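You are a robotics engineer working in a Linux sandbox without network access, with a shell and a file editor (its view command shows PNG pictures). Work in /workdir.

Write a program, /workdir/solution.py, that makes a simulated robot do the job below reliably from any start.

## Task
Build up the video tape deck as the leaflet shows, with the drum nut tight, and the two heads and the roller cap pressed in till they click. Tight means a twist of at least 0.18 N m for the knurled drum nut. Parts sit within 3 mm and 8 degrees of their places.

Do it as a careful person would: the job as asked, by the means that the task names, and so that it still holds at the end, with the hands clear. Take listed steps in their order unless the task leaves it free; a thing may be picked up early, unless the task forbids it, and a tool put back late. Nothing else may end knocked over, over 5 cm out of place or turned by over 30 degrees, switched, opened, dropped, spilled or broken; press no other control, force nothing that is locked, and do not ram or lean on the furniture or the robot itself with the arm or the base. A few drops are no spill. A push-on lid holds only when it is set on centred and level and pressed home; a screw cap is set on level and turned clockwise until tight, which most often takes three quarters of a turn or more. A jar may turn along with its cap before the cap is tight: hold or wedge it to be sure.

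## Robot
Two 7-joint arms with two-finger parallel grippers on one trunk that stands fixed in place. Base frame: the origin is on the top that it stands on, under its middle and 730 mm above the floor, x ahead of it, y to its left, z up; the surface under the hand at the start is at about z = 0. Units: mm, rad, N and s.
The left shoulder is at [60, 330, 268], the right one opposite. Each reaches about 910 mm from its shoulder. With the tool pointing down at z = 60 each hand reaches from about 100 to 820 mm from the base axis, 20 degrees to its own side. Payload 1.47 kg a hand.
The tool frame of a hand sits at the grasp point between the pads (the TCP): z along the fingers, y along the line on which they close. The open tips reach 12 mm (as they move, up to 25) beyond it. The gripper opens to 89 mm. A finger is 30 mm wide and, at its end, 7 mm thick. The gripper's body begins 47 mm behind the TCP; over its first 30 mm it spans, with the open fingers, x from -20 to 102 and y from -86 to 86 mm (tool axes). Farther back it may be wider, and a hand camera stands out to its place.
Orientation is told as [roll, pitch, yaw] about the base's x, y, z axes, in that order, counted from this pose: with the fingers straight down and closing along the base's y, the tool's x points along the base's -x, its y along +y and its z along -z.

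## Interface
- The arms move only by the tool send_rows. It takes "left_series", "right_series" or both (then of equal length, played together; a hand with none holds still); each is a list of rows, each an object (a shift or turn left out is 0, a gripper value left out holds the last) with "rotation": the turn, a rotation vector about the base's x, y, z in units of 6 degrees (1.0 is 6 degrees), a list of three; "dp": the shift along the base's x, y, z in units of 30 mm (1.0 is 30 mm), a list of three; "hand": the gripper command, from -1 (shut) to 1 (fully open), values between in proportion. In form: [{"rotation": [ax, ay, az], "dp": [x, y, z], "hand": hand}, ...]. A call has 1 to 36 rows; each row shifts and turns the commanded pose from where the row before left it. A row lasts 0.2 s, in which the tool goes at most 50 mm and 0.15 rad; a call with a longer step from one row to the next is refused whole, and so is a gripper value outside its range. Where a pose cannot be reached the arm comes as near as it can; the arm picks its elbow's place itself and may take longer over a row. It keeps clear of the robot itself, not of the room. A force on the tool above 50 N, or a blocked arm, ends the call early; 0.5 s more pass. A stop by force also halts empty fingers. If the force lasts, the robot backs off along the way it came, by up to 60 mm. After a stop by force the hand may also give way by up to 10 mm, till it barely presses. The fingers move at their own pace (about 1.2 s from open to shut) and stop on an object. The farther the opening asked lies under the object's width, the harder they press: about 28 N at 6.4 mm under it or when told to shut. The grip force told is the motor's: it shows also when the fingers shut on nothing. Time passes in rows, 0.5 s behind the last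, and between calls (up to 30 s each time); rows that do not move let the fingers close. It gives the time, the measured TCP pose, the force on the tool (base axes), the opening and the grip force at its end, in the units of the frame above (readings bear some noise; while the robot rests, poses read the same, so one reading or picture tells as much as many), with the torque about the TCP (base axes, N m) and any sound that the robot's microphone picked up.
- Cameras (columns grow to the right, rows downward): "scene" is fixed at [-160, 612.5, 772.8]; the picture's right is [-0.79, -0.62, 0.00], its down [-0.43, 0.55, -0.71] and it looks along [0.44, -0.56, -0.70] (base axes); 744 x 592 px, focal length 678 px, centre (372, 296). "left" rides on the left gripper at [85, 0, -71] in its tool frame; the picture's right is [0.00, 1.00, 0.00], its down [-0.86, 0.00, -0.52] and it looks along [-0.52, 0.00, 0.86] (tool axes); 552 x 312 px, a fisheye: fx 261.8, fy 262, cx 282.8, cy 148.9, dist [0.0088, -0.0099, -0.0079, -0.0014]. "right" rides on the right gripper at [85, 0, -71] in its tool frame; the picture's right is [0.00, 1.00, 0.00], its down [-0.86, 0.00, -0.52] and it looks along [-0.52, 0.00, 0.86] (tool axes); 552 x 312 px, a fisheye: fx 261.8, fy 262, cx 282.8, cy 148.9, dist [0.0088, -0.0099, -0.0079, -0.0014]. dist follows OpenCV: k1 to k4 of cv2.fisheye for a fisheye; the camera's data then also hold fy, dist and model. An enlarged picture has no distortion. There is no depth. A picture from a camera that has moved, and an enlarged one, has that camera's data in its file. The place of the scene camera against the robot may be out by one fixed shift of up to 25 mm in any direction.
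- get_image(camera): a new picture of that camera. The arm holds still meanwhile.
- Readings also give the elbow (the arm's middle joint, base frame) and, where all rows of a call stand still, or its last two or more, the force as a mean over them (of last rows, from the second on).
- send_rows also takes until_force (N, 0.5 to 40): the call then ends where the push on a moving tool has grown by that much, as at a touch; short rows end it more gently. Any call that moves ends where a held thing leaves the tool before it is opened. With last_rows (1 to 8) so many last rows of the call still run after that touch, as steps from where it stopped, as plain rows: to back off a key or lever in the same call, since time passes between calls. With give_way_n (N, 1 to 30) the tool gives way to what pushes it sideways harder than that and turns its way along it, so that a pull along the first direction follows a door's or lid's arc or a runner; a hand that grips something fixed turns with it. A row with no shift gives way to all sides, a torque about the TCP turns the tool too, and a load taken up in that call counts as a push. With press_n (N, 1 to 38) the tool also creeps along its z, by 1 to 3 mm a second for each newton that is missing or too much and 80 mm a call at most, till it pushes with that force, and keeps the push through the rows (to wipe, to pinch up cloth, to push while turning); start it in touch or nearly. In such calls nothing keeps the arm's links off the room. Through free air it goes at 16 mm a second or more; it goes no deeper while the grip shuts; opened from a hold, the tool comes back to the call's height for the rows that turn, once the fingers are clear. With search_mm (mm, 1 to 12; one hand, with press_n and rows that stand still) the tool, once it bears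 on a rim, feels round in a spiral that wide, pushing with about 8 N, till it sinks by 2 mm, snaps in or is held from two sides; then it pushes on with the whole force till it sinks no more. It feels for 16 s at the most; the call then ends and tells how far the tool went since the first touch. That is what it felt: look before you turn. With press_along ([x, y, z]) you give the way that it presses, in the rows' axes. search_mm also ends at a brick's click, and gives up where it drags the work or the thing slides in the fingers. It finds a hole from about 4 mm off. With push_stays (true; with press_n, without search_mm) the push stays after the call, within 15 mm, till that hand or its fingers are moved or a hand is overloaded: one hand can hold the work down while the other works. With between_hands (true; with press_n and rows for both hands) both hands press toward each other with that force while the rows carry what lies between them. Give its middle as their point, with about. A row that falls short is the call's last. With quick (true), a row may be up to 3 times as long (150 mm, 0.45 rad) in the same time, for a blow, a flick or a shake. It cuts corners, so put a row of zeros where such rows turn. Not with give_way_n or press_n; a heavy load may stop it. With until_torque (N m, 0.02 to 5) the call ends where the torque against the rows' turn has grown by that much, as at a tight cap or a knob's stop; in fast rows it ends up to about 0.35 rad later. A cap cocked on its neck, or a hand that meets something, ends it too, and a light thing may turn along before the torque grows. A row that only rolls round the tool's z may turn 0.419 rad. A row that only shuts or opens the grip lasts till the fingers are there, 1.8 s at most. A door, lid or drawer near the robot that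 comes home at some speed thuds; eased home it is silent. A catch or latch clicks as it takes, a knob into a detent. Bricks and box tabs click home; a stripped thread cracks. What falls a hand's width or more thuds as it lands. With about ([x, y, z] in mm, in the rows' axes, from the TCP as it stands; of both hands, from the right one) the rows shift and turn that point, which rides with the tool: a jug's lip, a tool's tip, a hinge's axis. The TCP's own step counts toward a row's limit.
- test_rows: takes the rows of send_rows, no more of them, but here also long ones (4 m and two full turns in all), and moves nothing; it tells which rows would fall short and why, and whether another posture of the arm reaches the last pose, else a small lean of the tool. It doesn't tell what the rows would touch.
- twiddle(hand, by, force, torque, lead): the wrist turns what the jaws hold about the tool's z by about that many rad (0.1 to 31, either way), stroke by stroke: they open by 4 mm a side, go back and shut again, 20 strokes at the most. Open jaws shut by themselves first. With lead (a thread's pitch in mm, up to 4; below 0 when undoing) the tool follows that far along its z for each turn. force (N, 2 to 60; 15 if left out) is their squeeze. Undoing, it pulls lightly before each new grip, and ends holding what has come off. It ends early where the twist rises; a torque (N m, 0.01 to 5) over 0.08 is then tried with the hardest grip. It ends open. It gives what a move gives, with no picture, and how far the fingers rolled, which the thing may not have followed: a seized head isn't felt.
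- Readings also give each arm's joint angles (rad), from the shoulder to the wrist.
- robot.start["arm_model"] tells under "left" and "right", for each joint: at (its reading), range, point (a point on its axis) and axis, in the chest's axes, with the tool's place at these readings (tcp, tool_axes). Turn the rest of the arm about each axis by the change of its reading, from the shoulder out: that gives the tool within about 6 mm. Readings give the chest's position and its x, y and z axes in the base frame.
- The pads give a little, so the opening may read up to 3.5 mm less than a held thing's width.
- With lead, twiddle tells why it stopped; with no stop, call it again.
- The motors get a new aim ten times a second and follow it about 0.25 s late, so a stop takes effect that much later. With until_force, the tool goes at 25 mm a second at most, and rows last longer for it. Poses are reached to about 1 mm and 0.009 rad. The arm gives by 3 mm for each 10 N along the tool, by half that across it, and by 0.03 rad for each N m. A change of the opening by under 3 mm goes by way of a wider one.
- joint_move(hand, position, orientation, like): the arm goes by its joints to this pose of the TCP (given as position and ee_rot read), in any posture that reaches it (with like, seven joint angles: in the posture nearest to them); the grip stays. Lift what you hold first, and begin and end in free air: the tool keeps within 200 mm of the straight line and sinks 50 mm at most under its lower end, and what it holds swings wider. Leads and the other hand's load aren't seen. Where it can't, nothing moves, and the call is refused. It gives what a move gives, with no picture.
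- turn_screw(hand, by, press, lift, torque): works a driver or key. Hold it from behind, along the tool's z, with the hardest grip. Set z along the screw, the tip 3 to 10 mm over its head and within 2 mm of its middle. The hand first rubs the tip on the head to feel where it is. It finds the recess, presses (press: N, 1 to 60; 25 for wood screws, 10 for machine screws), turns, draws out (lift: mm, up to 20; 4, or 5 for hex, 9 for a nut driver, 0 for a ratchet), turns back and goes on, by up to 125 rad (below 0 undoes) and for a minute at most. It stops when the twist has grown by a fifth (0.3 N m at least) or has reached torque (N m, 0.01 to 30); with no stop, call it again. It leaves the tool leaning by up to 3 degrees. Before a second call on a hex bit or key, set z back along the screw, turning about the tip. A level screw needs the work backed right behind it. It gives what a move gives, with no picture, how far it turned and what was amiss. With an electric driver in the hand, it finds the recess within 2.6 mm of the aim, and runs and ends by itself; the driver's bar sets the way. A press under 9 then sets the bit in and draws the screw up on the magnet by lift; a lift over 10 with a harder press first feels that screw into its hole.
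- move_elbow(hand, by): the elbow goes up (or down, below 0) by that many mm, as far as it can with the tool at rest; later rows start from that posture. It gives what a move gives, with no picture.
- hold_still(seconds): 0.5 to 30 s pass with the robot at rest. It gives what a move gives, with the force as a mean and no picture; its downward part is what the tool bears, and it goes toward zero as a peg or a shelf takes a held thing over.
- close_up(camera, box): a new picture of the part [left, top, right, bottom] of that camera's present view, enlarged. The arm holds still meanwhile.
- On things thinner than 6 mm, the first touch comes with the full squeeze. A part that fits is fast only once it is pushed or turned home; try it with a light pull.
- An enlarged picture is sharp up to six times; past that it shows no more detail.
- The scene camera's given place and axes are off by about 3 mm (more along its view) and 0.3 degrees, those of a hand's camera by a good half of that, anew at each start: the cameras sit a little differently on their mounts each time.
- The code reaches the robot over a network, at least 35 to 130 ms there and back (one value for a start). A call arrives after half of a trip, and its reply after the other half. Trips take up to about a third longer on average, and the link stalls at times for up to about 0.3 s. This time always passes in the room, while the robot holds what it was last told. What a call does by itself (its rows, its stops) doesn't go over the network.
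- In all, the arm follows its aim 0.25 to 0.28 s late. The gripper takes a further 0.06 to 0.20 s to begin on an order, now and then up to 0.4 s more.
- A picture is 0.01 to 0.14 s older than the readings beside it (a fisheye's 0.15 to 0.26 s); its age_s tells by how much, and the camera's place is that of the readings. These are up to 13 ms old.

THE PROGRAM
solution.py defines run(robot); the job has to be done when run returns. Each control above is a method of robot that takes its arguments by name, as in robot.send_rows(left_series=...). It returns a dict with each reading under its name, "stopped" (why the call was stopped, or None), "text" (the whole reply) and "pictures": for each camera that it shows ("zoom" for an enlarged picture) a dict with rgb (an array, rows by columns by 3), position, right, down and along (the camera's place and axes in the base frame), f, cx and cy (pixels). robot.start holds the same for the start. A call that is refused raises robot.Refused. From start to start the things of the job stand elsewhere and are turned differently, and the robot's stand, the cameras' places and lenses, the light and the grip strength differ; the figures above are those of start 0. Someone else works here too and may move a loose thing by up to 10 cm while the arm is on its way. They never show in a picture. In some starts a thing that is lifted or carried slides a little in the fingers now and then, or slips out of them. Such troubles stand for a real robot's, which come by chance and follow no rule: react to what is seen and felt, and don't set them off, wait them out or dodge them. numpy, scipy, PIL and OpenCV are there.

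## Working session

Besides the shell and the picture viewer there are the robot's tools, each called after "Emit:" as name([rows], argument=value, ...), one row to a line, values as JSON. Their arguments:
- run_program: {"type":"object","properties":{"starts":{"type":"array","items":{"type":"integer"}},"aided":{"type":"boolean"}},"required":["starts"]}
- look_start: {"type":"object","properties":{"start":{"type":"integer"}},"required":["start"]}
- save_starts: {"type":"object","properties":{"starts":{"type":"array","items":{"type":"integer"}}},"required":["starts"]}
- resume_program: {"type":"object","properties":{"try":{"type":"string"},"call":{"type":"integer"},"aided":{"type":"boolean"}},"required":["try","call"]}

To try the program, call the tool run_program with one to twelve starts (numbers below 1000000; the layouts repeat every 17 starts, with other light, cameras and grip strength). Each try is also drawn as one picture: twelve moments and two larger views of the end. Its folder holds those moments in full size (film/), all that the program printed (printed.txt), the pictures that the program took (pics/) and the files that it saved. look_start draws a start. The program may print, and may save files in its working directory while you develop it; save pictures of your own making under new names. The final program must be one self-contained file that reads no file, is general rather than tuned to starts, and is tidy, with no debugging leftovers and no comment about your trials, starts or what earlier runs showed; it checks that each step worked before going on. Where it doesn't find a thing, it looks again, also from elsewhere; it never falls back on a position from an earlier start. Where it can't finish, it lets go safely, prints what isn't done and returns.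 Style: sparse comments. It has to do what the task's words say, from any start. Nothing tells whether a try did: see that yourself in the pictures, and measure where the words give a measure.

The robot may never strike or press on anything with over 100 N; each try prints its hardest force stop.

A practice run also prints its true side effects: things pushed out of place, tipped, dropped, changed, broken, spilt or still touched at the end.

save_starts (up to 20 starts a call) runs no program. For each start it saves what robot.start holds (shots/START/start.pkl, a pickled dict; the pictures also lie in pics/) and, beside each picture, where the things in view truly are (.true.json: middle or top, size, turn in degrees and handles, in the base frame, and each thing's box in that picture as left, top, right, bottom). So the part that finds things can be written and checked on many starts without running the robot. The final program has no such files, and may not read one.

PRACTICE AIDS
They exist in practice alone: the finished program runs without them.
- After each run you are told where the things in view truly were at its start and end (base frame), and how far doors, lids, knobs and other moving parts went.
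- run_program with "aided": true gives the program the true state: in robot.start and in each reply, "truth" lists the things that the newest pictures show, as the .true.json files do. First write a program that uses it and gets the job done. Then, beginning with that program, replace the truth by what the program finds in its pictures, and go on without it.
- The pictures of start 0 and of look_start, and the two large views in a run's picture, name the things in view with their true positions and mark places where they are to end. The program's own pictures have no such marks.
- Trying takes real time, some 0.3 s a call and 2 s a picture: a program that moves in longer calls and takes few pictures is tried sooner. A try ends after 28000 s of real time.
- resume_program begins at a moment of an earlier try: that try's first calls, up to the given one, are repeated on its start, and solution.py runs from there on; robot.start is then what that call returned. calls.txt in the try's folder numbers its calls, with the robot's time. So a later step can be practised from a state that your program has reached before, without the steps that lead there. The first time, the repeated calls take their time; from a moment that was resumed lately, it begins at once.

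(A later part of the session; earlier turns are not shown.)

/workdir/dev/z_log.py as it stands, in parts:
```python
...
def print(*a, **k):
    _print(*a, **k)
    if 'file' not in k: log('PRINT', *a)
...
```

```bash
cd /workdir && grep -nE "^(36[6-9]|37[0-9]) " runs/033_start213/calls.txt; head -3 runs/033_start213/calls.txt; cat > solution.py <<'EOF'
import numpy as np
def run(robot):
    h = 'left' if robot.start['left_finger_force'] > 5 else 'right'
    y0 = robot.start[h + '_ee_rot'][2]
    print(h, robot.start[h + '_ft_torque'], robot.start[h + '_width'])
    def step(a):
        r = robot.send_rows(**{h + '_series': [{'rotation': [0, 0, a / np.radians(6)]}] + [{}] * 5})
        return '%.3f:%.2f/%.1f%s' % (r[h + '_ee_rot'][2] - y0, r[h + '_ft_torque'][2], r[h + '_width'], r.get('heard') or '')
    print('undo', ' '.join(step(.012) for _ in range(30)))
    print('tighten', ' '.join(step(-.025) for _ in range(44)))
EOF
```

```text
366:366 756.6 s send_rows
367:367 758.2 s send_rows
368:368 764.5 s send_rows
369:369 765.7 s send_rows
370:370 769.1 s send_rows
371:371 769.9 s send_rows
372:372 771.4 s send_rows
373:373 779.0 s send_rows
374:374 780.3 s send_rows
375:375 781.9 s send_rows
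376:376 783.0 s hold_still
377:377 783.0 s close_up
378:378 785.1 s joint_move
379:379 786.7 s joint_move
1 7.0 s send_rows
2 9.9 s joint_move
3 11.5 s joint_move
```

Emit:
resume_program(try="runs/033_start213", call=373, aided=true)

```text
start 213: the program ran to its end; ended at 910 s after 74 calls; force stops 0; side effects: deck nut is still touched; picture: runs/035_start213/film.png
truly, at the start (base frame, mm): video tape deck middle [335.0, -8.0, 42.0], turned -12.0 degrees; large white gear middle [512.0, -245.0, 17.0], turned 84.0 degrees; small blue gear middle [496.0, -321.0, 19.0], turned -145.0 degrees; grey reel table middle [420.0, -182.0, 21.0], turned 102.0 degrees; black reel table middle [431.0, -282.0, 22.0], turned -169.0 degrees; orange clutch wheel middle [214.0, -272.0, 19.0], turned 105.0 degrees; dull lower drum middle [214.0, 234.0, 18.0], turned -149.0 degrees; green-topped head drum middle [557.0, 306.0, 8.0], turned 85.0 degrees; white guide roller middle [266.0, 341.0, 22.0], turned 155.0 degrees; white guide roller middle [416.0, 321.0, 22.0], turned -81.0 degrees; rubber pinch roller middle [338.0, -167.0, 11.0], turned 115.0 degrees; knurled drum nut middle [326.0, 224.0, 16.0], turned -84.0 degrees; red erase head middle [212.0, 387.0, 24.0], turned 25.0 degrees; silver sound head middle [431.0, 234.0, 24.0], turned 87.0 degrees; yellow roller cap middle [237.0, -446.0, 6.0], turned -28.0 degrees; tape deck leaflet middle [655.0, 0.0, 133.0], turned -90.0 degrees
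truly, at the end (base frame, mm): video tape deck middle [335.0, -8.0, 42.0], turned -12.0 degrees; large white gear middle [512.0, -245.0, 17.0], turned 84.0 degrees; small blue gear middle [496.0, -321.0, 19.0], turned -145.0 degrees; grey reel table middle [420.0, -182.0, 21.0], turned 102.0 degrees; black reel table middle [431.0, -282.0, 22.0], turned -169.0 degrees; orange clutch wheel middle [214.0, -272.0, 19.0], turned 105.0 degrees; dull lower drum middle [324.0, 44.0, 49.0], turned -117.0 degrees; green-topped head drum middle [324.0, 44.0, 66.0], turned -18.0 degrees; white guide roller middle [266.0, 341.0, 22.0], turned 155.0 degrees; white guide roller middle [416.0, 321.0, 22.0], turned -81.0 degrees; rubber pinch roller middle [338.0, -167.0, 11.0], turned 115.0 degrees; knurled drum nut middle [324.0, 44.0, 81.0], turned -7.0 degrees; red erase head middle [243.0, 76.0, 49.0], turned -13.0 degrees; silver sound head middle [400.0, 54.0, 49.0], turned -12.0 degrees; yellow roller cap middle [237.0, -446.0, 6.0], turned -28.0 degrees; drum and head board middle [352.0, 327.0, 5.0], turned -93.0 degrees
left [0.0, -0.06, -0.18] 25.6
undo 0.017:-0.02/25.6 0.031:0.03/25.6 0.040:-0.04/25.6 0.057:0.00/25.6 0.064:-0.07/25.6 0.081:-0.02/25.6 0.088:-0.02/25.6 0.102:-0.01/25.6 0.111:-0.10/25.6 0.125:-0.13/25.6 0.135:0.03/25.6 0.153:-0.11/25.6 0.162:0.09/25.6 0.174:-0.01/25.6 0.186:0.00/25.6 0.200:-0.05/25.6 0.210:-0.05/25.6 0.221:-0.02/25.6 0.233:-0.03/25.6 0.244:-0.03/25.6 0.261:0.07/25.6 0.270:-0.09/25.6 0.282:-0.05/25.6 0.292:-0.05/25.6 0.310:0.01/25.6 0.319:0.07/25.6 0.329:0.03/25.6 0.347:-0.03/25.6 0.355:-0.06/25.6 0.370:-0.01/25.6
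tighten 0.345:-0.06/25.6 0.317:-0.01/25.6 0.294:-0.03/25.6 0.270:0.11/25.6 0.244:0.05/25.6 0.221:-0.02/25.6 0.195:0.02/25.6 0.171:0.10/25.6 0.144:0.13/25.6 0.120:-0.02/25.6 0.095:0.15/25.6 0.071:0.08/25.6 0.045:0.06/25.6 0.022:0.10/25.6 -0.002:0.14/25.6 -0.027:0.09/25.6 -0.049:0.21/25.6 -0.074:0.21/26.2 -0.098:0.28/26.2 -0.124:0.25/26.2 -0.147:0.27/26.2 -0.177:0.16/26.2 -0.198:0.08/26.2 -0.222:0.14/26.2 -0.252:0.28/26.5 -0.273:0.26/26.5 -0.299:0.34/26.5 -0.322:0.02/26.5 -0.346:0.33/26.6 -0.373:0.18/26.6 -0.400:0.03/26.6 -0.423:0.19/26.6 -0.451:0.16/26.6 -0.474:-0.01/26.6 -0.501:0.01/26.6 -0.526:0.09/26.6 -0.550:-0.01/26.6 -0.577:-0.06/26.6 -0.601:0.06/26.6 -0.631:-0.04/26.6 -0.657:0.14/26.6 -0.678:0.04/26.5 -0.704:-0.01/26.5 -0.734:-0.01/26.5
```

```bash
cd /workdir && cp solution.py dev/y_twist.py && cp out/final_v1.py solution.py
```

```text
(no output)
```

```bash
cd /workdir; cmp solution.py out/final_v1.py && echo same; ls dev src runs | head -120; cat src/j_job.py
```

```text
same
dev:
base0.py
dev_explore.py
kin0.py
x_cell0.py
y_body.py
y_data.py
y_exp1.py
y_exp2.py
y_exp3.py
y_twist.py
z_fault.py
z_flip.py
z_log.py
z_probe.py

runs:
002_start11
003_start11
004_start11
005_start4
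006_start12
007_start9
008_start9
009_start9
010_start9
011_start17
011_start18
011_start22
011_start23
012_start19
012_start20
012_start21
012_start24
012_start25
012_start27
012_start28
012_start29
012_start30
012_start31
012_start32
012_start33
013_start0
013_start2
014_start0
015_start34
015_start35
015_start37
015_start38
015_start39
015_start40
015_start41
015_start43
016_start52
016_start54
016_start56
016_start58
016_start60
016_start62
016_start64
016_start66
017_start52
018_start52
018_start54
018_start64
018_start66
018_start68
018_start72
018_start74
018_start76
019_start101
019_start74
019_start87
019_start90
019_start92
019_start94
019_start95
019_start96
019_start97
019_start99
020_start103
020_start105
020_start106
020_start99
022_start10
022_start103
022_start105
022_start106
022_start118
023_start130
023_start131
023_start132
023_start133
023_start134
023_start135
023_start136
023_start137
023_start138
023_start139
029_start135
029_start210
029_start229
029_start284
030_start135
030_start210
030_start229
030_start284
031_start134
031_start135
031_start210
031_start229
031_start284
031_start296
032_start134
032_start135
032_start210
032_start229
032_start284
032_start296
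033_start205
# ---------------------------------------------------------------- the job

NUDGES = (0, 0), (0, 0), (.8, 0), (-.8, 0), (0, .7), (0, -.7), (1.6, 0), (-1.6, 0), (2.4, 0), (-2.4, 0), (0, 1.4), (0, -1.4)
NUT_PITCH, NUT_TORQUES = 1.25, (.27, .22, .2)
FALLBACKS = {'seat': ['seat', 'seat', 'stand'], 'turn': ['turn', 'seat', 'stand'], 'stand': ['stand', 'move'],
             'lay': ['lay', 'move'], 'move': ['move']}


class Job(Cell):
    """Takes the parts to the deck one by one."""

    def __init__(self, robot):
        super().__init__(robot)
        self.errands = []

    def build(self):
        self.draw_in()
        for _ in range(3):
            for part in self.parts:
                if not part.fitted:
                    self.fit_part(part)
            if self.check_deck():
                return

    def fit_part(self, part):
        for _ in range(16):
            self.play = 1.
            try:
                if self.holding():
                    self.run_errand(part)
                else:
                    self.pick(part)
                if part.fitted:
                    return
            except (Trouble, self.robot.Refused) as trouble:
                print(f'{part.name}: {trouble}')
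                self.back_off()
        raise DeadEnd(f'the {part.name} could not be fitted')

    def run_errand(self, part):
        errand = self.errands.pop(0) if self.errands else 'back'
        if errand == 'seat':
            self.place(part)
        elif errand != 'turn':
            self.set_down(part, errand)
        elif self.screw(part, NUT_STROKES[-1]):
            self.leave(part, self.hand.width + 10, True)
        else:
            self.hand.rise()

    def finish(self):
        """Puts down what is still held, and takes the hands clear."""
        for step in (self.put_back, self.put_straight_down, self.park_both):
            try:
                step()
            except (Trouble, self.robot.Refused) as trouble:
                print(trouble)
                self.back_off()

    def put_back(self):
        if self.holding():
            self.set_down(self.hand.part, 'back')

    def put_straight_down(self):
        hand = self.hand
        if self.holding():
            hand.glide(shifted(hand.aim, -UP * hand.aim[2, 3]), 5, until_force=3)
            self.let_go(hand.width + 10)
            hand.rise()

    def holding(self):
        hand = self.hand
        if hand.part and abs(hand.width + 1.5 - hand.hold.width) > 4.5:
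            hand.part.lose(hand.tool[:3, 3])
            hand.part = None
        return hand.part is not None

    def check_grip(self):
        if not self.holding():
            raise Trouble('it is not between the fingers')

    def back_off(self):
        """Gets the hand back into free air after a mishap, with its part if that comes along easily."""
        hand = self.hand
        self.command('hold_still', seconds=1.5)
        for attempt in range(3):
            if not self.holding() and hand.read('finger_force') > 5:
                hand.grip(min(hand.width + 10, 89))
            try:
                return hand.rise()
            except Trouble:
                if self.holding() and attempt:
                    self.let_go(hand.width + 10)

    def let_go(self, opening):
        hand = self.hand
        hand.part.T, hand.part = hand.tool @ hand.held, None
        hand.grip(opening)

    def find(self, part):
        """Finds the loose part and gives close pictures of it."""
        for attempt in range(-1, 19):
            if part.T is None and attempt >= 0:
                self.search(part, attempt)
            for hand in self.hands_for(part.middle()) if part.T is not None else ():
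                try:
                    self.use(hand)
                    views = self.inspect(part)
                except Trouble:
                    continue
                if views:
                    return views
                break
            else:
                part.T = None
        raise DeadEnd(f'the {part.name} is not found')

    def find_on_post(self, part):
        """Gives a picture of the part if it has stayed on its post or in its socket after a mishap."""
        if part.offered:
            view = self.view_seat(part)
            error = self.seat_error(part, view)
            if error is not None:
                part.T = shifted(self.room.deck @ part.seat, UP * max(error, 0))
                return [view]
        part.offered = False

    def pick(self, part):
        """Takes the part up with the hand and hold that serve best."""
        views = self.find_on_post(part) or self.find(part)
        if self.on_seat(part):
            return self.confirm(part, False)
        cost, choice = self.choose_grip(part)
        if cost > 28 + 6 * len(part.put_at):
            self.play = .25
            cost, choice = self.choose_grip(part)
        if not choice:
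            raise Trouble('there is no way to grip it')
        errand, hand, plan = choice
        self.errands = list(FALLBACKS[errand])
        self.use(hand)
        self.take(part, views, *plan)
        if errand != 'turn':
            hand.rise()
            self.check_grip()
            part.offered = False

    def choose_grip(self, part):
        hands = self.hands_for(part.middle())
        choices = [(cost + 1.5 * k, errand, hand) for errand, cost in errands(part) for k, hand in enumerate(hands)]
        best = np.inf, None
        for extra, errand, hand in sorted(choices, key=lambda choice: choice[0]):
            if best[0] > extra + 6:
                cost, *plan = plan_grip(self, self.use(hand), part, errand)
                best = min(best, (cost + extra, (errand, hand, plan)), key=lambda choice: choice[0])
        return best

    def on_seat(self, part):
        off = part.middle() - part.middle(self.room.deck @ part.seat)
        return not part.screws and np.hypot(*off[:2]) < 2 and off[2] < 4 and min(lean(part.T), np.pi - lean(part.T)) < .1

    def take(self, part, views, reach, options):
        hand, hold = self.hand, reach.hold
        hand.grip(hold.width + WIDE)
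        part.failed_grips.append((hand, reach.grips[min(options, key=lambda option: option[0])[1]]))
        k = hand.travel(options)
        part.T, part.failed_grips[-1] = reach.poses[k], (hand, reach.grips[k])
        if reach.openings[k] < hold.width + WIDE:
            hand.grip(reach.openings[k])
        hand.creep(before(part.T @ hold.T, hold))
        view = hand.look(part.middle(), 3 * part.bulk + 30)
        flat = laid_flat(part, part.T, self.room)[1] < .01
        slack = [1, 1, .05, .001, .001, .001 if part.round else .03] if flat else [1, 1, 1, .03, .03, .03]
        if support(part.shape, fit(part.shape, part.T, [view], slack), [view]) < .55 * support(part.shape, part.T, views):
            raise Trouble('it is no longer where it was')
        part.T = fit(part.shape, part.T, views + [view], slack, (.8, .6, .45, .3, .3))
        hand.settle(before(part.T @ hold.T, hold), 1)
        part.handled = True
        hand.creep(part.T @ hold.T)
        hand.grip(0)
        if abs(hand.width + 1.5 - hold.width) > 4.5:
            part.misread.append(part.T)
            raise Trouble('the fingers did not get hold of it')
        off = apply(inverse(hand.tool), part.middle()) - part.middle(inverse(hold.T))
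        hand.part, hand.hold, hand.held = part, hold, shifted(inverse(hold.T), off * [1, 0, 1])
        part.not_at, part.misread, part.failed_grips = [], [], part.failed_grips[:-1]

    def carry(self, part, goals, costs, sweeps=(0.,)):
        """Brings the held part over one of these poses; gives its number, the opening to let go with, and the sweep."""
        hand, solids = self.hand, self.obstacles(part)
        hold = Hold(part, inverse(hand.held), hand.hold.width, 0, 0)
        choices = []
        for extra, sweep in enumerate(sweeps if len(goals) else ()):
            reach = Reach(hand, part, hold, goals, costs, solids, sweep, 6)
            options = reach.options(True, hand.toll())
            if options:
                choices.append((with_toll(options, hand.toll())[0][0] + 4 * extra, reach, options))
        if not choices:
            raise Trouble('there is no way to put it down as it is held')
        _, reach, options = min(choices, key=lambda choice: choice[0])
        k = hand.travel(options)
        self.check_grip()
        return k, reach.openings[k], reach.sweep

    def see_held(self, view):
        """Corrects the part's pose in the hand, as it may have slid down along the pads; tells whether it is seen."""
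        hand = self.hand
        part, tool = hand.part, hand.tool
        across = tool[:3, 1]
        ahead = unit(np.cross(across, UP))
        axes = np.c_[ahead, across, np.cross(ahead, across)]
        poses = [fit(part.shape, shifted(tool @ hand.held, -slide * axes[:, 2]), [view], [.15, .05, 2, .002, .015, .002],
                     (1.5, 1.1, .8, .6, .45, .3, .3), axes) for slide in range(0, 15, 2)]
        shares = [support(part.shape, T, [view]) * (.8 if k else 1) for k, T in enumerate(poses)]
        log('   held', rel(hand.held, inverse(tool) @ poses[0], 1), [rel(hand.held, inverse(tool) @ poses[1 + np.argmax(shares[1:])], 1)], np.array(shares))  # DEV
        seen = max(shares) > .35 * part.crisp
        if seen:
            hand.held = inverse(tool) @ poses[np.argmax(shares)]
        view.covers.append((part.shape, tool @ hand.held))
        return seen

    def see_deck(self, view):
        """Corrects the deck's pose, and tells whether the picture bears it out."""
        room = self.room
        stayed = fit_flat(room.assembly, room.deck, [view], (1.5, 1.1, .8, .6, .45, .3, .3), .6)
        moved = fit_flat(room.assembly, room.deck, [view])
        (share, count), (moved_share, _) = (edge_support(room.assembly, T, view) for T in (stayed, moved))
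        log('   deck', rel(room.deck, stayed), '%.2f %d' % (share, count), rel(room.deck, moved), '%.2f' % moved_share)  # DEV
        if count < 40:
            return True
        if max(share, moved_share) < .36:
            return False
        room.deck = moved if moved_share > share + .06 else stayed
        return True

    def sight(self, part):
        """Looks at the held part and the deck under it."""
        hand = self.hand
        view = hand.look((apply(hand.tool @ hand.held, [0, 0, 0]) + apply(self.room.deck, part.seat[:3, 3])) / 2,
                         170 if self.height(part) < part.entry + 10 else 220)
        self.check_grip()
        if not self.see_held(view):
            raise Trouble('it is not seen in the hand')
        return self.see_deck(view)

    def place(self, part):
        for _ in range(3):
            k, opening, sweep = self.carry(part, *goals_for(self, part, 'seat'), NUT_STROKES if part.screws else (0.,))
            if self.sight(part):
                break
            self.find_deck()
        else:
            raise Trouble('the deck is not seen under it')
        part.offered = True
        self.leave(part, opening, self.thread(part, part.spins[k], sweep))

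    def leave(self, part, opening, felt_home):
        self.let_go(opening)
        self.hand.rise()
        self.confirm(part, felt_home)

    def height(self, part):
        """How far the held part is above its seat."""
        return (self.hand.tool @ self.hand.held)[2, 3] - part.seat[2, 3]

    def thread(self, part, spin, sweep):
        """Lowers the held part onto its post or into its socket and takes it home; tells whether that was felt."""
        hand = self.hand

        def over(height):
            return shifted(self.room.deck @ part.seat @ spin @ inverse(hand.held), UP * height)

        for aside in NUDGES:
            hand.creep(over(part.entry + 6))
            if not self.sight(part):
                raise Trouble('the deck is no longer seen under it')
            along = unit(np.cross(hand.tool[:3, 1], UP))
            hand.settle(shifted(over(part.entry + 3), aside[0] * along + aside[1] * np.cross(UP, along)))
            hand.press(3, 8 + int(part.entry / 3))
            log('   in', aside, 'height %.1f of %.1f' % (self.height(part), part.entry), hand.tool[:2, 3] - over(0)[:2, 3])  # DEV
            self.check_grip()
            if part.screws:
                if self.screw(part, sweep):
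                    return True
            elif self.height(part) < part.entry - 1.2:
                home = self.push_home(part)
                if home or self.height(part) < part.entry * .6:
                    return home
            hand.glide(shifted(hand.aim, 3 * UP))
        raise Trouble('it does not go on')

    def push_home(self, part):
        for force in (6, 10, 14, 18) if part.clicks else (4, 7, 7):
            clicked = self.hand.press(force)
            log('   push', force, 'height %.1f' % self.height(part), clicked)  # DEV
            if clicked if part.clicks else self.height(part) < 1.2:
                return True
        return False

    def screw(self, part, sweep):
        """Runs the nut down, stroke by stroke, and tightens it; gives False if a light pull finds it off its thread."""
        hand = self.hand
        first, start = self.height(part), hand.aim[:3, :3]
        centre = apply(self.room.deck, part.seat[:3, 3]) - start @ hand.held[:3, 3]

        def grip_anew(height):
            hand.grip(hand.hold.width + 8)
            hand.glide(pose(centre + UP * height, start), sweep=.14)
            hand.settle(pose(centre + UP * height, start), .7)
            hand.grip(0)
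            self.check_grip()

        for stroke in range(int(10 * 2 * np.pi / sweep)):
            height = max(first - stroke * sweep / (2 * np.pi) * NUT_PITCH, 0)
            if stroke:
                grip_anew(height)
            lower = pose(centre + UP * max(height - sweep / (2 * np.pi) * NUT_PITCH, 0), start)
            stopped = hand.glide(rolled(lower, -sweep), sweep=.07, until_torque=.1)
            if not stroke and not hand.glide(shifted(hand.aim, 8 * UP), 1, until_force=6):
                return False
            if stopped and height < 2.5:
                log('   stop at stroke', stroke, 'height', height)  # DEV
                for torque in NUT_TORQUES:
                    grip_anew(height)
                    stopped = hand.glide(rolled(hand.aim, -min(sweep, 1.2)), sweep=.035, until_torque=torque)
                    log('   tighten', torque, stopped, wrap(heading(hand.tool) - heading(pose(R=start))))  # DEV
                    if stopped:
                        return True
        raise Trouble('it does not come tight')

    def seat_error(self, part, view):
        """How far above its seat the picture shows the part, or None if it doesn't show it there."""
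        seat = self.room.deck @ part.seat
        poses = [fit(part.shape, shifted(seat, UP * z), [view], [.3, .3, 5, .02, .02, .03])
                 for z in np.arange(0, part.entry + 1, 3.5)]
        shares = [np.divide(*evidence(part, T, view))[0] for T in poses]
        edges = [support(part.shape, T, [view]) / part.crisp for T in poses]
        k = np.argmax((np.maximum(shares, 0) + .3) * edges)
        log('   seat', rel(seat, poses[k]), 'share %.2f edges %.2f' % (shares[k], edges[k]))  # DEV
        return poses[k][2, 3] - seat[2, 3] if edges[k] > (.55 if shares[k] > .3 else .8) else None

    def view_seat(self, part):
        choices = [(230, a * DEG, 58 * DEG, 0) for a in range(0, 360, 20)]
        view = self.view(part.middle(self.room.deck @ part.seat), 170, choices, self.obstacles(part))
        self.see_deck(view)
        return view

    def confirm(self, part, felt_home):
        """Checks that the part is on its seat; unless it was felt to go home, the fingertips press it there."""
        hand, middle = self.hand, part.middle(self.room.deck @ part.seat)
        for _ in range(3):
            error = self.seat_error(part, hand.look(middle, 140))
            if error is None:
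                error = self.seat_error(part, self.view_seat(part))
            if error is None:
                raise Trouble('it is not seen on its seat')
            if felt_home and error < 5:
                return self.set_fitted(part, True)
            if part.screws:
                break
            felt_home = self.press_on(part, max(error, 0) + 2)
        raise Trouble('it does not sit home')

    def set_fitted(self, part, fitted):
        part.fitted, part.T = fitted, self.room.deck @ part.seat
        self.room.assembly = deck_shape(True, [p for p in self.parts if p.fitted])

    def press_on(self, part, height):
        """Presses on the part's top with the fingertips, astride its post if that stands out; tells whether it is home."""
        hand = self.hand
        hand.grip(12 * (part.entry > part.height))
        top = apply(self.room.deck @ part.seat, [0, 0, part.height + height + tip_reach(0)])
        touches = np.array([pose(top, rot_z(heading(self.room.deck) + a * DEG) @ DOWN) for a in range(0, 360, 30)])
        solids, balls = self.obstacles(part), hand.balls()
        costs = np.maximum(5 - hand_gap(solids, balls, touches), 0)
        paths = np.array([[raised(T, balls), T] for T in touches])
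        k = hand.travel(hand.options(paths, costs, solids, balls[balls[:, 3] > 12], hand.toll()))
        hand.creep(shifted(touches[k], 4 * UP))
        hand.press(3, 8)
        clicked = any(hand.press(force) for force in ((10, 16, 22) if part.clicks else (6, 10)))
        home = clicked or hand.tool[2, 3] < top[2] - height + .5
        log('   pressed', clicked, hand.tool[2, 3] - top[2] + height)  # DEV
        hand.glide(shifted(hand.aim, 15 * UP))
        hand.grip(60)
        hand.rise()
        return home

    def check_deck(self):
        """Looks over the built deck; a part that doesn't show on its seat counts as not fitted."""
        room, views = self.room, []
        for azimuth in (0, 120, 240):
            choices = [(290, (azimuth + a) * DEG, e * DEG, abs(a) / 30 + (e - 66) / 12)
                       for a in range(-60, 61, 30) for e in (66, 78, 90)]
            views.append(self.view(apply(room.deck, [0, 0, PLATE + 15]), 300, choices))
        room.deck = fit_flat(room.assembly, room.deck, views)
        for part in self.parts:
            for view in views:
                view.covers = view.covers[:1] + self.things(part)
            T = fit(part.shape, room.deck @ part.seat, views, [.3, .3, .5, .01, .01, .02], (1, .7, .5, .4))
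            log('   final', part.name, '%.2f' % (support(part.shape, T, views) / part.crisp))  # DEV
            if support(part.shape, T, views) < .4 * part.crisp and part.name != 'lower drum':
                self.set_fitted(part, self.seat_error(part, self.view_seat(part)) is not None)
        return all(part.fitted for part in self.parts)

    def set_down(self, part, errand):
        """Puts the held part on a free place, to be gripped anew."""
        hand = self.hand
        goals, costs = goals_for(self, part, errand)
        k, opening, _ = self.carry(part, goals, costs)
        self.see_held(hand.look(part.middle(hand.tool @ hand.held), 3 * part.bulk + 30))
        goal = goals[k] @ inverse(hand.held)
        hand.glide(shifted(goal, 4 * UP), 5, .04, until_force=4)
        if np.linalg.norm((hand.tool - goal)[:3, 3]) > 14:
            raise Trouble('something is in its way')
        hand.press(2, 5)
        hand.glide(shifted(hand.aim, .3 * UP))
        self.let_go(opening)
        part.put_at.append(part.middle())
        if errand == 'lay' and lean(part.T) < 75 * DEG:
            part.lose(part.middle())
        hand.creep(before(hand.aim, hand.hold))
        hand.rise()


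def run(robot):
    job = Job(robot)
    try:
        job.build()
    except (DeadEnd, Trouble, robot.Refused) as trouble:
        print(trouble)
    job.finish()
    missing = [part.name for part in job.parts if not part.fitted]
    print('not done: ' + ', '.join(missing) if missing else 'the deck is built')
```

```bash
cd /workdir; cat dev/y_twist.py; cat runs/035_start213/printed.txt | tail -90; head -40 dev/y_exp3.py; grep -n "def glide" -A32 src/*.py; grep -n "def grip" -A14 src/*.py
```

```text
import numpy as np
def run(robot):
    h = 'left' if robot.start['left_finger_force'] > 5 else 'right'
    y0 = robot.start[h + '_ee_rot'][2]
    print(h, robot.start[h + '_ft_torque'], robot.start[h + '_width'])
    def step(a):
        r = robot.send_rows(**{h + '_series': [{'rotation': [0, 0, a / np.radians(6)]}] + [{}] * 5})
        return '%.3f:%.2f/%.1f%s' % (r[h + '_ee_rot'][2] - y0, r[h + '_ft_torque'][2], r[h + '_width'], r.get('heard') or '')
    print('undo', ' '.join(step(.012) for _ in range(30)))
    print('tighten', ' '.join(step(-.025) for _ in range(44)))
left [0.0, -0.06, -0.18] 25.6
undo 0.017:-0.02/25.6 0.031:0.03/25.6 0.040:-0.04/25.6 0.057:0.00/25.6 0.064:-0.07/25.6 0.081:-0.02/25.6 0.088:-0.02/25.6 0.102:-0.01/25.6 0.111:-0.10/25.6 0.125:-0.13/25.6 0.135:0.03/25.6 0.153:-0.11/25.6 0.162:0.09/25.6 0.174:-0.01/25.6 0.186:0.00/25.6 0.200:-0.05/25.6 0.210:-0.05/25.6 0.221:-0.02/25.6 0.233:-0.03/25.6 0.244:-0.03/25.6 0.261:0.07/25.6 0.270:-0.09/25.6 0.282:-0.05/25.6 0.292:-0.05/25.6 0.310:0.01/25.6 0.319:0.07/25.6 0.329:0.03/25.6 0.347:-0.03/25.6 0.355:-0.06/25.6 0.370:-0.01/25.6
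tighten 0.345:-0.06/25.6 0.317:-0.01/25.6 0.294:-0.03/25.6 0.270:0.11/25.6 0.244:0.05/25.6 0.221:-0.02/25.6 0.195:0.02/25.6 0.171:0.10/25.6 0.144:0.13/25.6 0.120:-0.02/25.6 0.095:0.15/25.6 0.071:0.08/25.6 0.045:0.06/25.6 0.022:0.10/25.6 -0.002:0.14/25.6 -0.027:0.09/25.6 -0.049:0.21/25.6 -0.074:0.21/26.2 -0.098:0.28/26.2 -0.124:0.25/26.2 -0.147:0.27/26.2 -0.177:0.16/26.2 -0.198:0.08/26.2 -0.222:0.14/26.2 -0.252:0.28/26.5 -0.273:0.26/26.5 -0.299:0.34/26.5 -0.322:0.02/26.5 -0.346:0.33/26.6 -0.373:0.18/26.6 -0.400:0.03/26.6 -0.423:0.19/26.6 -0.451:0.16/26.6 -0.474:-0.01/26.6 -0.501:0.01/26.6 -0.526:0.09/26.6 -0.550:-0.01/26.6 -0.577:-0.06/26.6 -0.601:0.06/26.6 -0.631:-0.04/26.6 -0.657:0.14/26.6 -0.678:0.04/26.5 -0.704:-0.01/26.5 -0.734:-0.01/26.5
def run(robot):
    robot = Logged(robot); cell = Cell(robot); L, R = cell.hands
    try: experiment(robot, cell, L, R)
    except Exception: print(traceback.format_exc()[-900:])
def true_pose(t):
    return pose(np.array(t['centre']) - [0, 0, t['size'][2] / 2], rot_z(t['yaw'] * DEG))
def rel(A, B):
    D = inverse(A) @ B; return np.r_[D[:3, 3], turn_vector(D[:3, :3]) / DEG]
def experiment(robot, cell, L, R):
    parts = parts_in_order(); room = cell.room; room.left = 500; room.leaflet = pose((640, 0, 0)); room.leaflet_reach = 215; room.right = -508
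    for hand in (R, L):
        cell.park(hand.other)
        deck = true_pose(robot.truth['video tape deck'][0]); deck[2, 3] = 0
        deck, views = cell.calibrate(hand, deck)
    guides = list(robot.truth['white guide roller'])
    for part in parts:
        t = guides.pop() if 'guide' in part.name else robot.truth[TRUE_NAMES[part.name]][0]
        part.T = true_pose(t); part.tilt = t['tilt']
    last = L
    for part in parts:
        if part.tilt: continue
        log('=====', part.name)
        hand = L if part.T[1, 3] > 0 else R
        if hand is not last: cell.park(last)
        last = hand
        S = room.solids(0); S.add_box((-110, -150, 0), (110, 150, 9), pose((354, -300, 0), rot_z(-88 * DEG)))
        hand.travel(hand.free_options([viewer(part.middle(), d, a, e * DEG) for a in np.arange(12) * .52 for d, e in ((230, 88), (260, 75))], [0, .6] * 12)); v1 = hand.look(part.middle(), 90)
        yaws = np.arange(12) * np.pi / 6 if part.round else np.arange(4) * np.pi / 2
        widths = [2 * part.half[1 - k % 2] for k in range(len(yaws))]
        holds = [pose((0, 0, part.zone[0] + tip_reach(w)), rot_z(a) @ DOWN) for a, w in zip(yaws, widths)]
        paths = np.array([[shifted(part.T @ H, [0, 0, 110]), part.T @ H] for H in holds]); balls = hand_balls(widths[0] + 16)
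        k = hand.travel(hand.options(paths, crowding(hand_gap(S, balls[balls[:, 3] > 12], paths[:, 1])), S, balls[balls[:, 3] > 12])); H, w = holds[k], widths[k]
        hand.grip(w + 16)
        T0 = part.T; part.T = fit(part.shape, part.T, [v1], [2, 2, .2, .003, .003, .05]); log('fit', rel(T0, part.T))
        hand.glide(shifted(part.T @ H, [0, 0, part.height - part.zone[0] + 12]))
        v2 = hand.look(part.middle(), 90); part.T = fit(part.shape, part.T, [v1, v2], [2, 2, .2, .003, .003, .05]); log('fit', rel(T0, part.T), edge_support(part.shape, part.T, v2))
        part.T = pose(part.T[:3, 3], rot_z(heading(part.T)))
        hand.glide(part.T @ H, 4, until_force=6)
        hand.grip(0); log('width', w, hand.width)
        held = inverse(hand.tool) @ part.T; held[1, 3] = 0
src/e_hand.py:77:    def glide(self, goal, step=20., sweep=.08, **options):
src/e_hand.py-78-        """Moves the tool straight to goal, step mm and sweep rad to a row, and tells why it stopped short, if it did."""
src/e_hand.py-79-        while True:
src/e_hand.py-80-            shift, twist = goal[:3, 3] - self.aim[:3, 3], turn_vector(goal[:3, :3] @ self.aim[:3, :3].T)
src/e_hand.py-81-            count = int(max(np.linalg.norm(shift) / step, np.linalg.norm(twist) / sweep)) + 1
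src/e_hand.py-82-            row = {'dp': (shift / count / 30).tolist(), 'rotation': (twist / count / (6 * DEG)).tolist()}
src/e_hand.py-83-            share, before = min(36 / count, 1), self.tool
src/e_hand.py-84-            stopped = self.send([row] * min(count, 36), nudge(self.aim, np.r_[shift, twist] * share), **options)['stopped']
src/e_hand.py-85-            if stopped or count <= 36 or np.allclose(before, self.tool, atol=.3):
src/e_hand.py-86-                return stopped
src/e_hand.py-87-
src/e_hand.py-88-    def creep(self, goal):
src/e_hand.py-89-        """Moves to goal near things, and gives up at a touch."""
src/e_hand.py-90-        for _ in range(2):
src/e_hand.py-91-            must_pass(self.glide(goal, 5, .04, until_force=5))
src/e_hand.py-92-            if np.linalg.norm((self.tool - goal)[:3, 3]) < 3.5 and np.linalg.norm((self.tool - goal)[:3, :3]) < .06:
src/e_hand.py-93-                return
src/e_hand.py-94-        raise Trouble('the hand does not get to its place')
src/e_hand.py-95-
src/e_hand.py-96-    def rise(self, above=SAFE_HEIGHT):
src/e_hand.py-97-        """Lifts the hand straight up into free air."""
src/e_hand.py-98-        goal = raised(self.aim, self.balls(), above)
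src/e_hand.py-99-        if goal[2, 3] > self.aim[2, 3] + 3:
src/e_hand.py-100-            must_pass(self.glide(goal, 5, until_force=12))
src/e_hand.py-101-
src/e_hand.py-102-    def settle(self, goal, within=.5):
src/e_hand.py-103-        """Brings the tool to goal, trying until it has come to rest close to it."""
src/e_hand.py-104-        for attempt in range(10):
src/e_hand.py-105-            must_pass(self.glide(goal, 8))
src/e_hand.py-106-            miss = self.tool[:3, 3] - goal[:3, 3]
src/e_hand.py-107-            if np.linalg.norm(miss * [1, 1, .4]) < within + .04 * attempt:
src/e_hand.py-108-                return
src/e_hand.py-109-        if np.linalg.norm(miss) > 2.5:
src/e_hand.py:69:    def grip(self, width):
src/e_hand.py-70-        return self.send([{'hand': float(np.clip(width / 44.5 - 1, -1, 1))}, {}])
src/e_hand.py-71-
src/e_hand.py-72-    def press(self, force, rows=6):
src/e_hand.py-73-        """Presses straight down, and tells whether something clicked."""
src/e_hand.py-74-        reply = self.send([{}] * rows, press_n=force, press_along=[0, 0, -1])
src/e_hand.py-75-        return any(word in str(reply.get('heard')) for word in ('snap', 'click'))
src/e_hand.py-76-
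src/e_hand.py-77-    def glide(self, goal, step=20., sweep=.08, **options):
src/e_hand.py-78-        """Moves the tool straight to goal, step mm and sweep rad to a row, and tells why it stopped short, if it did."""
src/e_hand.py-79-        while True:
src/e_hand.py-80-            shift, twist = goal[:3, 3] - self.aim[:3, 3], turn_vector(goal[:3, :3] @ self.aim[:3, :3].T)
src/e_hand.py-81-            count = int(max(np.linalg.norm(shift) / step, np.linalg.norm(twist) / sweep)) + 1
src/e_hand.py-82-            row = {'dp': (shift / count / 30).tolist(), 'rotation': (twist / count / (6 * DEG)).tolist()}
src/e_hand.py-83-            share, before = min(36 / count, 1), self.tool
--
src/j_job.py:306:        def grip_anew(height):
src/j_job.py-307-            hand.grip(hand.hold.width + 8)
src/j_job.py-308-            hand.glide(pose(centre + UP * height, start), sweep=.14)
src/j_job.py-309-            hand.settle(pose(centre + UP * height, start), .7)
src/j_job.py-310-            hand.grip(0)
src/j_job.py-311-            self.check_grip()
src/j_job.py-312-
src/j_job.py-313-        for stroke in range(int(10 * 2 * np.pi / sweep)):
src/j_job.py-314-            height = max(first - stroke * sweep / (2 * np.pi) * NUT_PITCH, 0)
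src/j_job.py-315-            if stroke:
src/j_job.py-316-                grip_anew(height)
src/j_job.py-317-            lower = pose(centre + UP * max(height - sweep / (2 * np.pi) * NUT_PITCH, 0), start)
src/j_job.py-318-            stopped = hand.glide(rolled(lower, -sweep), sweep=.07, until_torque=.1)
src/j_job.py-319-            if not stroke and not hand.glide(shifted(hand.aim, 8 * UP), 1, until_force=6):
src/j_job.py-320-                return False
```

```bash
cd /workdir; sed -n 345,380p runs/033_start213/calls.txt | cut -c1-260; ls runs/033_start213; grep -n -i "nut" src/c_*.py src/d_*.py src/b_*.py | head -30
```

```text
345 708.2 s send_rows
346 709.4 s send_rows
347 713.0 s send_rows
348 713.8 s send_rows
349 714.5 s send_rows
350 716.1 s send_rows
351 722.5 s send_rows
352 723.6 s send_rows
353 727.2 s send_rows
354 728.0 s send_rows
355 729.5 s send_rows
356 735.9 s send_rows
357 737.1 s send_rows
358 740.6 s send_rows
359 741.4 s send_rows
360 742.2 s send_rows
361 743.6 s send_rows
362 749.9 s send_rows
363 751.5 s send_rows
364 755.1 s send_rows
365 755.8 s send_rows
366 756.6 s send_rows
367 758.2 s send_rows
368 764.5 s send_rows
369 765.7 s send_rows
370 769.1 s send_rows
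371 769.9 s send_rows
372 771.4 s send_rows
373 779.0 s send_rows
374 780.3 s send_rows
375 781.9 s send_rows
376 783.0 s hold_still
377 783.0 s close_up
378 785.1 s joint_move
379 786.7 s joint_move
380 788.3 s joint_move
calls.txt
film
film.png
jm.txt
log.txt
p000.json
p000.png
p001.json
p001.png
p002.json
p002.png
p003.json
p003.png
p004.json
p004.png
p005.json
p005.png
p006.json
p006.png
p007.json
p007.png
p008.json
p008.png
p009.json
p009.png
p010.json
p010.png
p011.json
p011.png
p012.json
p012.png
p013.json
p013.png
p014.json
p014.png
p015.json
p015.png
p016.json
p016.png
p017.json
p017.png
p018.json
p018.png
p019.json
p019.png
p020.json
p020.png
p021.json
p021.png
p022.json
p022.png
p023.json
p023.png
p024.json
p024.png
p025.json
p025.png
p026.json
p026.png
p027.json
p027.png
p028.json
p028.png
p029.json
p029.png
p030.json
p030.png
p031.json
p031.png
p032.json
p032.png
p033.json
p033.png
p034.json
p034.png
p035.json
p035.png
p036.json
p036.png
p037.json
p037.png
p038.json
p038.png
p039.json
p039.png
p040.json
p040.png
p041.json
p041.png
p042.json
p042.png
p043.json
p043.png
p044.json
p044.png
p045.json
p045.png
p046.json
p046.png
p047.json
p047.png
p048.json
p048.png
p049.json
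p049.png
p050.json
p050.png
p051.json
p051.png
p052.json
p052.png
p053.json
p053.png
p054.json
p054.png
p055.json
p055.png
p056.json
p056.png
p057.json
p057.png
p058.json
p058.png
p059.json
p059.png
p060.json
p060.png
p061.json
p061.png
p062.json
p062.png
p063.json
p063.png
p064.json
p064.png
p065.json
p065.png
p066.json
p066.png
p067.json
p067.png
p068.json
p068.png
p069.json
p069.png
p070.json
p070.png
p071.json
p071.png
p072.json
p072.png
p073.json
p073.png
p074.json
p074.png
p075.json
p075.png
p076.json
p076.png
p077.json
p077.png
p078.json
p078.png
p079.json
p079.png
p080.json
p080.png
p081.json
p081.png
p082.json
p082.png
p083.json
p083.png
p084.json
p084.png
p085.json
p085.png
p086.json
p086.png
p087.json
p087.png
p088.json
p088.png
p089.json
p089.png
p090.json
p090.png
p091.json
p091.png
p092.json
p092.png
p093.json
p093.png
p094.json
p094.png
p095.json
p095.png
p096.json
p096.png
p097.json
p097.png
p098.json
p098.png
p099.json
p099.png
p100.json
p100.png
p101.json
p101.png
p102.json
p102.png
p103.json
p103.png
p104.json
p104.png
p105.json
p105.png
p106.json
p106.png
p107.json
p107.png
p108.json
p108.png
p109.json
p109.png
p110.json
p110.png
p111.json
p111.png
p112.json
p112.png
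p113.json
p113.png
p114.json
p114.png
p115.json
p115.png
p116.json
p116.png
p117.json
p117.png
pics
printed.txt
solution.py
src/c_model.py:98:    nut = turned([(7.5, 0, 4, 'brass'), (13.2, 4, 14, 'brass')], [], [(4.5, 'hole')])
src/c_model.py:107:        Part('drum nut', nut, 13, (4, 14), *on('drum', 34), screws=True),
```

```bash
cd /workdir; grep -ln twiddle dev/*.py src*/*.py runs/*/solution.py 2>/dev/null | head; grep -h twiddle dev/*.py | head; grep -l twiddle runs/*/calls.txt | head; grep -n "NUT_STROKES *=" src/*.py; grep -h -B1 -A2 "stop at stroke" runs/033*/log.txt | head -40; sed -n 1,68p src/e_hand.py
```

```text
runs/009_start9/solution.py
runs/009_start9/calls.txt
src/i_grasp.py:5:NUT_STROKES = 2., 1.
  #388 802s send_rows left_series=29 until_torque=0.1 -> [323.1, -92.9, 103.5] F[-0.7, 0.1, 1.2] M[0.05, -0.01, -0.1] w25.7 g26 stopped in row 24 (left hand): the torque grew by the amount asked; the commanded pose is now the measured one
   stop at stroke 19 height 0.23619630893708
  #389 803s send_rows left_series=2 -> [323.1, -92.9, 103.4] F[-0.2, 0.1, 0.1] M[-0.03, 0.03, -0.01] w34.0 g0 
  #390 806s send_rows left_series=12 -> [322.6, -92.5, 103.0] F[0.7, -0.2, -0.5] M[-0.03, 0.02, -0.01] w34.0 g0 
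--
  #368 764s send_rows left_series=29 until_torque=0.1 -> [323.4, 44.4, 103.5] F[-0.3, 0.0, 0.8] M[0.0, -0.01, -0.09] w27.0 g28 stopped in row 28 (left hand): the torque grew by the amount asked; the commanded pose is now the measured one
   stop at stroke 18 height 0
  #369 766s send_rows left_series=2 -> [323.4, 44.4, 103.5] F[0.8, 0.4, 0.3] M[-0.01, 0.01, 0.01] w34.0 g0 
  #370 769s send_rows left_series=14 -> [324.0, 44.1, 103.8] F[0.5, -0.2, 0.1] M[0.04, 0.02, -0.01] w34.0 g0 
--
  #403 842s send_rows left_series=29 until_torque=0.1 -> [313.8, -70.3, 104.7] F[1.0, 1.5, 0.7] M[-0.04, 0.1, 0.03] w26.5 g27 stopped in row 29 (left hand): the torque grew by the amount asked; the commanded pose is now the measured one
   stop at stroke 18 height 0.4503221639378907
  #404 844s send_rows left_series=2 -> [313.9, -70.3, 104.7] F[-0.2, -0.2, 0.5] M[-0.02, 0.0, -0.01] w33.8 g0 
  #405 847s send_rows left_series=15 -> [314.2, -69.9, 103.2] F[0.2, -0.2, -0.1] M[0.02, 0.01, -0.02] w33.8 g0 
--
  #445 920s send_rows left_series=29 until_torque=0.1 -> [429.1, 32.0, 103.3] F[-0.4, 0.4, 0.2] M[-0.02, 0.05, -0.03] w26.7 g28 stopped in row 7 (left hand): the torque grew by the amount asked; the commanded pose is now the measured one
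   stop at stroke 19 height 0
  #446 921s send_rows left_series=2 -> [429.1, 32.0, 103.3] F[0.5, -0.3, 0.0] M[0.01, 0.0, 0.02] w34.0 g0 
  #447 922s send_rows left_series=3 -> [429.8, 31.4, 103.4] F[-0.3, -1.1, 0.0] M[0.03, -0.04, 0.01] w34.0 g0 
# ---------------------------------------------------------------- moving a hand

SAFE_HEIGHT = 92.


def viewer(target, distance, azimuth, elevation):
    """The tool pose from which the camera sees target, along this direction, a little above its own axis."""
    flat = np.array([np.cos(azimuth), np.sin(azimuth), 0])
    ahead = flat * np.cos(elevation) - UP * np.sin(elevation)
    right = np.cross(flat, UP)
    R = np.c_[right, np.cross(ahead, right), ahead] @ turn([-8 * DEG, 0, 0])
    return pose(target - distance * ahead, R) @ inverse(CAMERA_ON_TOOL)


def must_pass(stopped):
    if stopped:
        raise Trouble(stopped.split(';')[0])


class Hand:
    """One arm with its gripper and camera."""

    def __init__(self, cell, side):
        self.cell, self.side = cell, side
        self.arm = Arm(side, cell.reading)
        self.lens = cell.reading['pictures'][side]
        self.mount, self.calibrated, self.mat = np.eye(4), False, None
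        self.part, self.held, self.hold = None, None, None
        self.other, self.parked = None, False
        self.aim = self.tool

    def read(self, name):
        return np.array(self.cell.reading[f'{self.side}_{name}'], float)

    @property
    def q(self):
        return self.read('joint angles')

    @property
    def width(self):
        return float(self.read('width'))

    @property
    def tool(self):
        return pose(self.read('position'), Rotation.from_euler('xyz', self.read('ee_rot')).as_matrix() @ DOWN)

    def balls(self):
        load = [np.r_[self.part.middle(self.held), self.part.bulk]] if self.part else []
        return np.vstack([hand_balls(self.width), *load])

    def space(self, solids, balls):
        centres, radii, _ = self.other.arm.balls(self.other.q, self.other.balls())
        other = centres[0][radii > 12], radii[radii > 12]
        return Space(self.arm, balls, solids, other, self.part is not None, self.cell.play)

    def send(self, rows, goal=None, **options):
        """Sends rows that lead to goal. The arm stops a little off its aim each time, so the aim is kept track of."""
        reply = self.cell.command('send_rows', **{self.side + '_series': rows}, **options)
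        goal, tool = self.aim if goal is None else goal, self.tool
        miss = tool[:3, 3] - goal[:3, 3]
        if reply['stopped'] or 'press_n' in options:
            way = UP if 'press_n' in options else unit(goal[:3, 3] - self.aim[:3, 3])
            goal = shifted(goal, way * (miss @ way))
            miss = tool[:3, 3] - goal[:3, 3]
        turned_off = np.linalg.norm(turn_vector(goal[:3, :3].T @ tool[:3, :3])) > .012
        self.aim = tool if turned_off or np.linalg.norm(miss) > 2.5 else shifted(goal, miss / 6)
        return reply
```

```bash
cd /workdir; grep -n -B6 -A6 twiddle runs/009_start9/solution.py | head -60; grep -n twiddle runs/009_start9/log.txt | cut -c1-500 | head; cat > dev/y_twist.py <<'E'
import numpy as np
def run(robot):
    h = 'left' if robot.start['left_finger_force'] > 5 else 'right'
    y0 = robot.start[h + '_ee_rot'][2]
    def nut():
        r = robot.get_image(camera=h)
        t = [t for t in r['truth'] if 'nut' in t['name']] if isinstance(r['truth'], list) else r['truth']
        return t
    print(nut())
    def step(a, n=5):
        r = robot.send_rows(**{h + '_series': [{'rotation': [0, 0, a / np.radians(6)]}] + [{}] * 2})
        M = [robot.hold_still(seconds=.5)[h + '_ft_torque'][2] for _ in range(n)]
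        t = nut()
        return '%.3f: %.2f | %.3f+-%.3f w%.1f nut %s z %s' % (r[h + '_ee_rot'][2] - y0, r[h + '_ft_torque'][2], np.mean(M), np.std(M), r[h + '_width'], t[0].get('yaw') if t else None, t[0].get('centre', [0, 0, 0])[2] if t else None)
    for _ in range(22): print(step(-.04))
    for _ in range(10): print(step(.04))
E
cp dev/y_twist.py solution.py
```

```text
922-        hand.settle(shifted(G, [0, 0, part.entry - seat[2, 3] + 3]))
923-        r = hand.glide(shifted(G, [0, 0, -3]), 1.2, until_force=6); log('off seat', hand.tool[:3, 3] - G[:3, 3])
924-        if part.clicks:
925-            r = hand.send([{}] * 10, press_n=25); log('off seat', hand.tool[:3, 3] - G[:3, 3], {a: b for a, b in r.items() if not a.startswith(('left', 'right', 'text', 'truth'))})
926-        elif 'nut' in part.name:
927-            for _ in range(3):
928:                q0 = hand.q; r = cell.command('twiddle', hand=hand.side, by=12, force=25, torque=.28, lead=1.25); log('off seat', hand.tool[:3, 3] - G[:3, 3], hand.q - q0, {a: b for a, b in r.items() if not a.startswith(('left', 'right', 'text', 'truth'))})
929-                if r['stopped'] or 'twist' in r['text']: break
930-        elif hand.tool[2, 3] - G[2, 3] > 2.5:
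931-            r = hand.send([{}] * 4, press_n=8, search_mm=4); log('off seat', hand.tool[:3, 3] - G[:3, 3])
932-        hand.grip(w + 12)
933-        hand.glide(shifted(hand.tool, [0, 0, 115 - seat[2, 3] - part.zone[0]]), 12)
934-        v = hand.look(part.middle(seat), 90); part.T = fit(part.shape, seat, [v], [.3, .3, 5, .01, .01, .03]); part.fitted = True
181:  #181 307s twiddle hand=left by=12 force=25 torque=0.28 lead=1.25 -> [323.9, 43.7, 106.4] F[0.4, -0.2, -0.8] M[-0.01, -0.01, -0.02] w41.0 g0 fingers rolled: 12.008 | strokes: 5
183:  #182 359s twiddle hand=left by=12 force=25 torque=0.28 lead=1.25 -> [323.4, 43.9, 105.3] F[-0.1, -0.6, -0.4] M[-0.02, -0.01, -0.01] w40.7 g0 fingers rolled: 12.008 | strokes: 5
185:  #183 410s twiddle hand=left by=12 force=25 torque=0.28 lead=1.25 -> [323.2, 43.7, 103.8] F[-0.2, -0.5, 0.2] M[0.01, 0.04, 0.01] w40.2 g0 fingers rolled: 12.008 | strokes: 6
```

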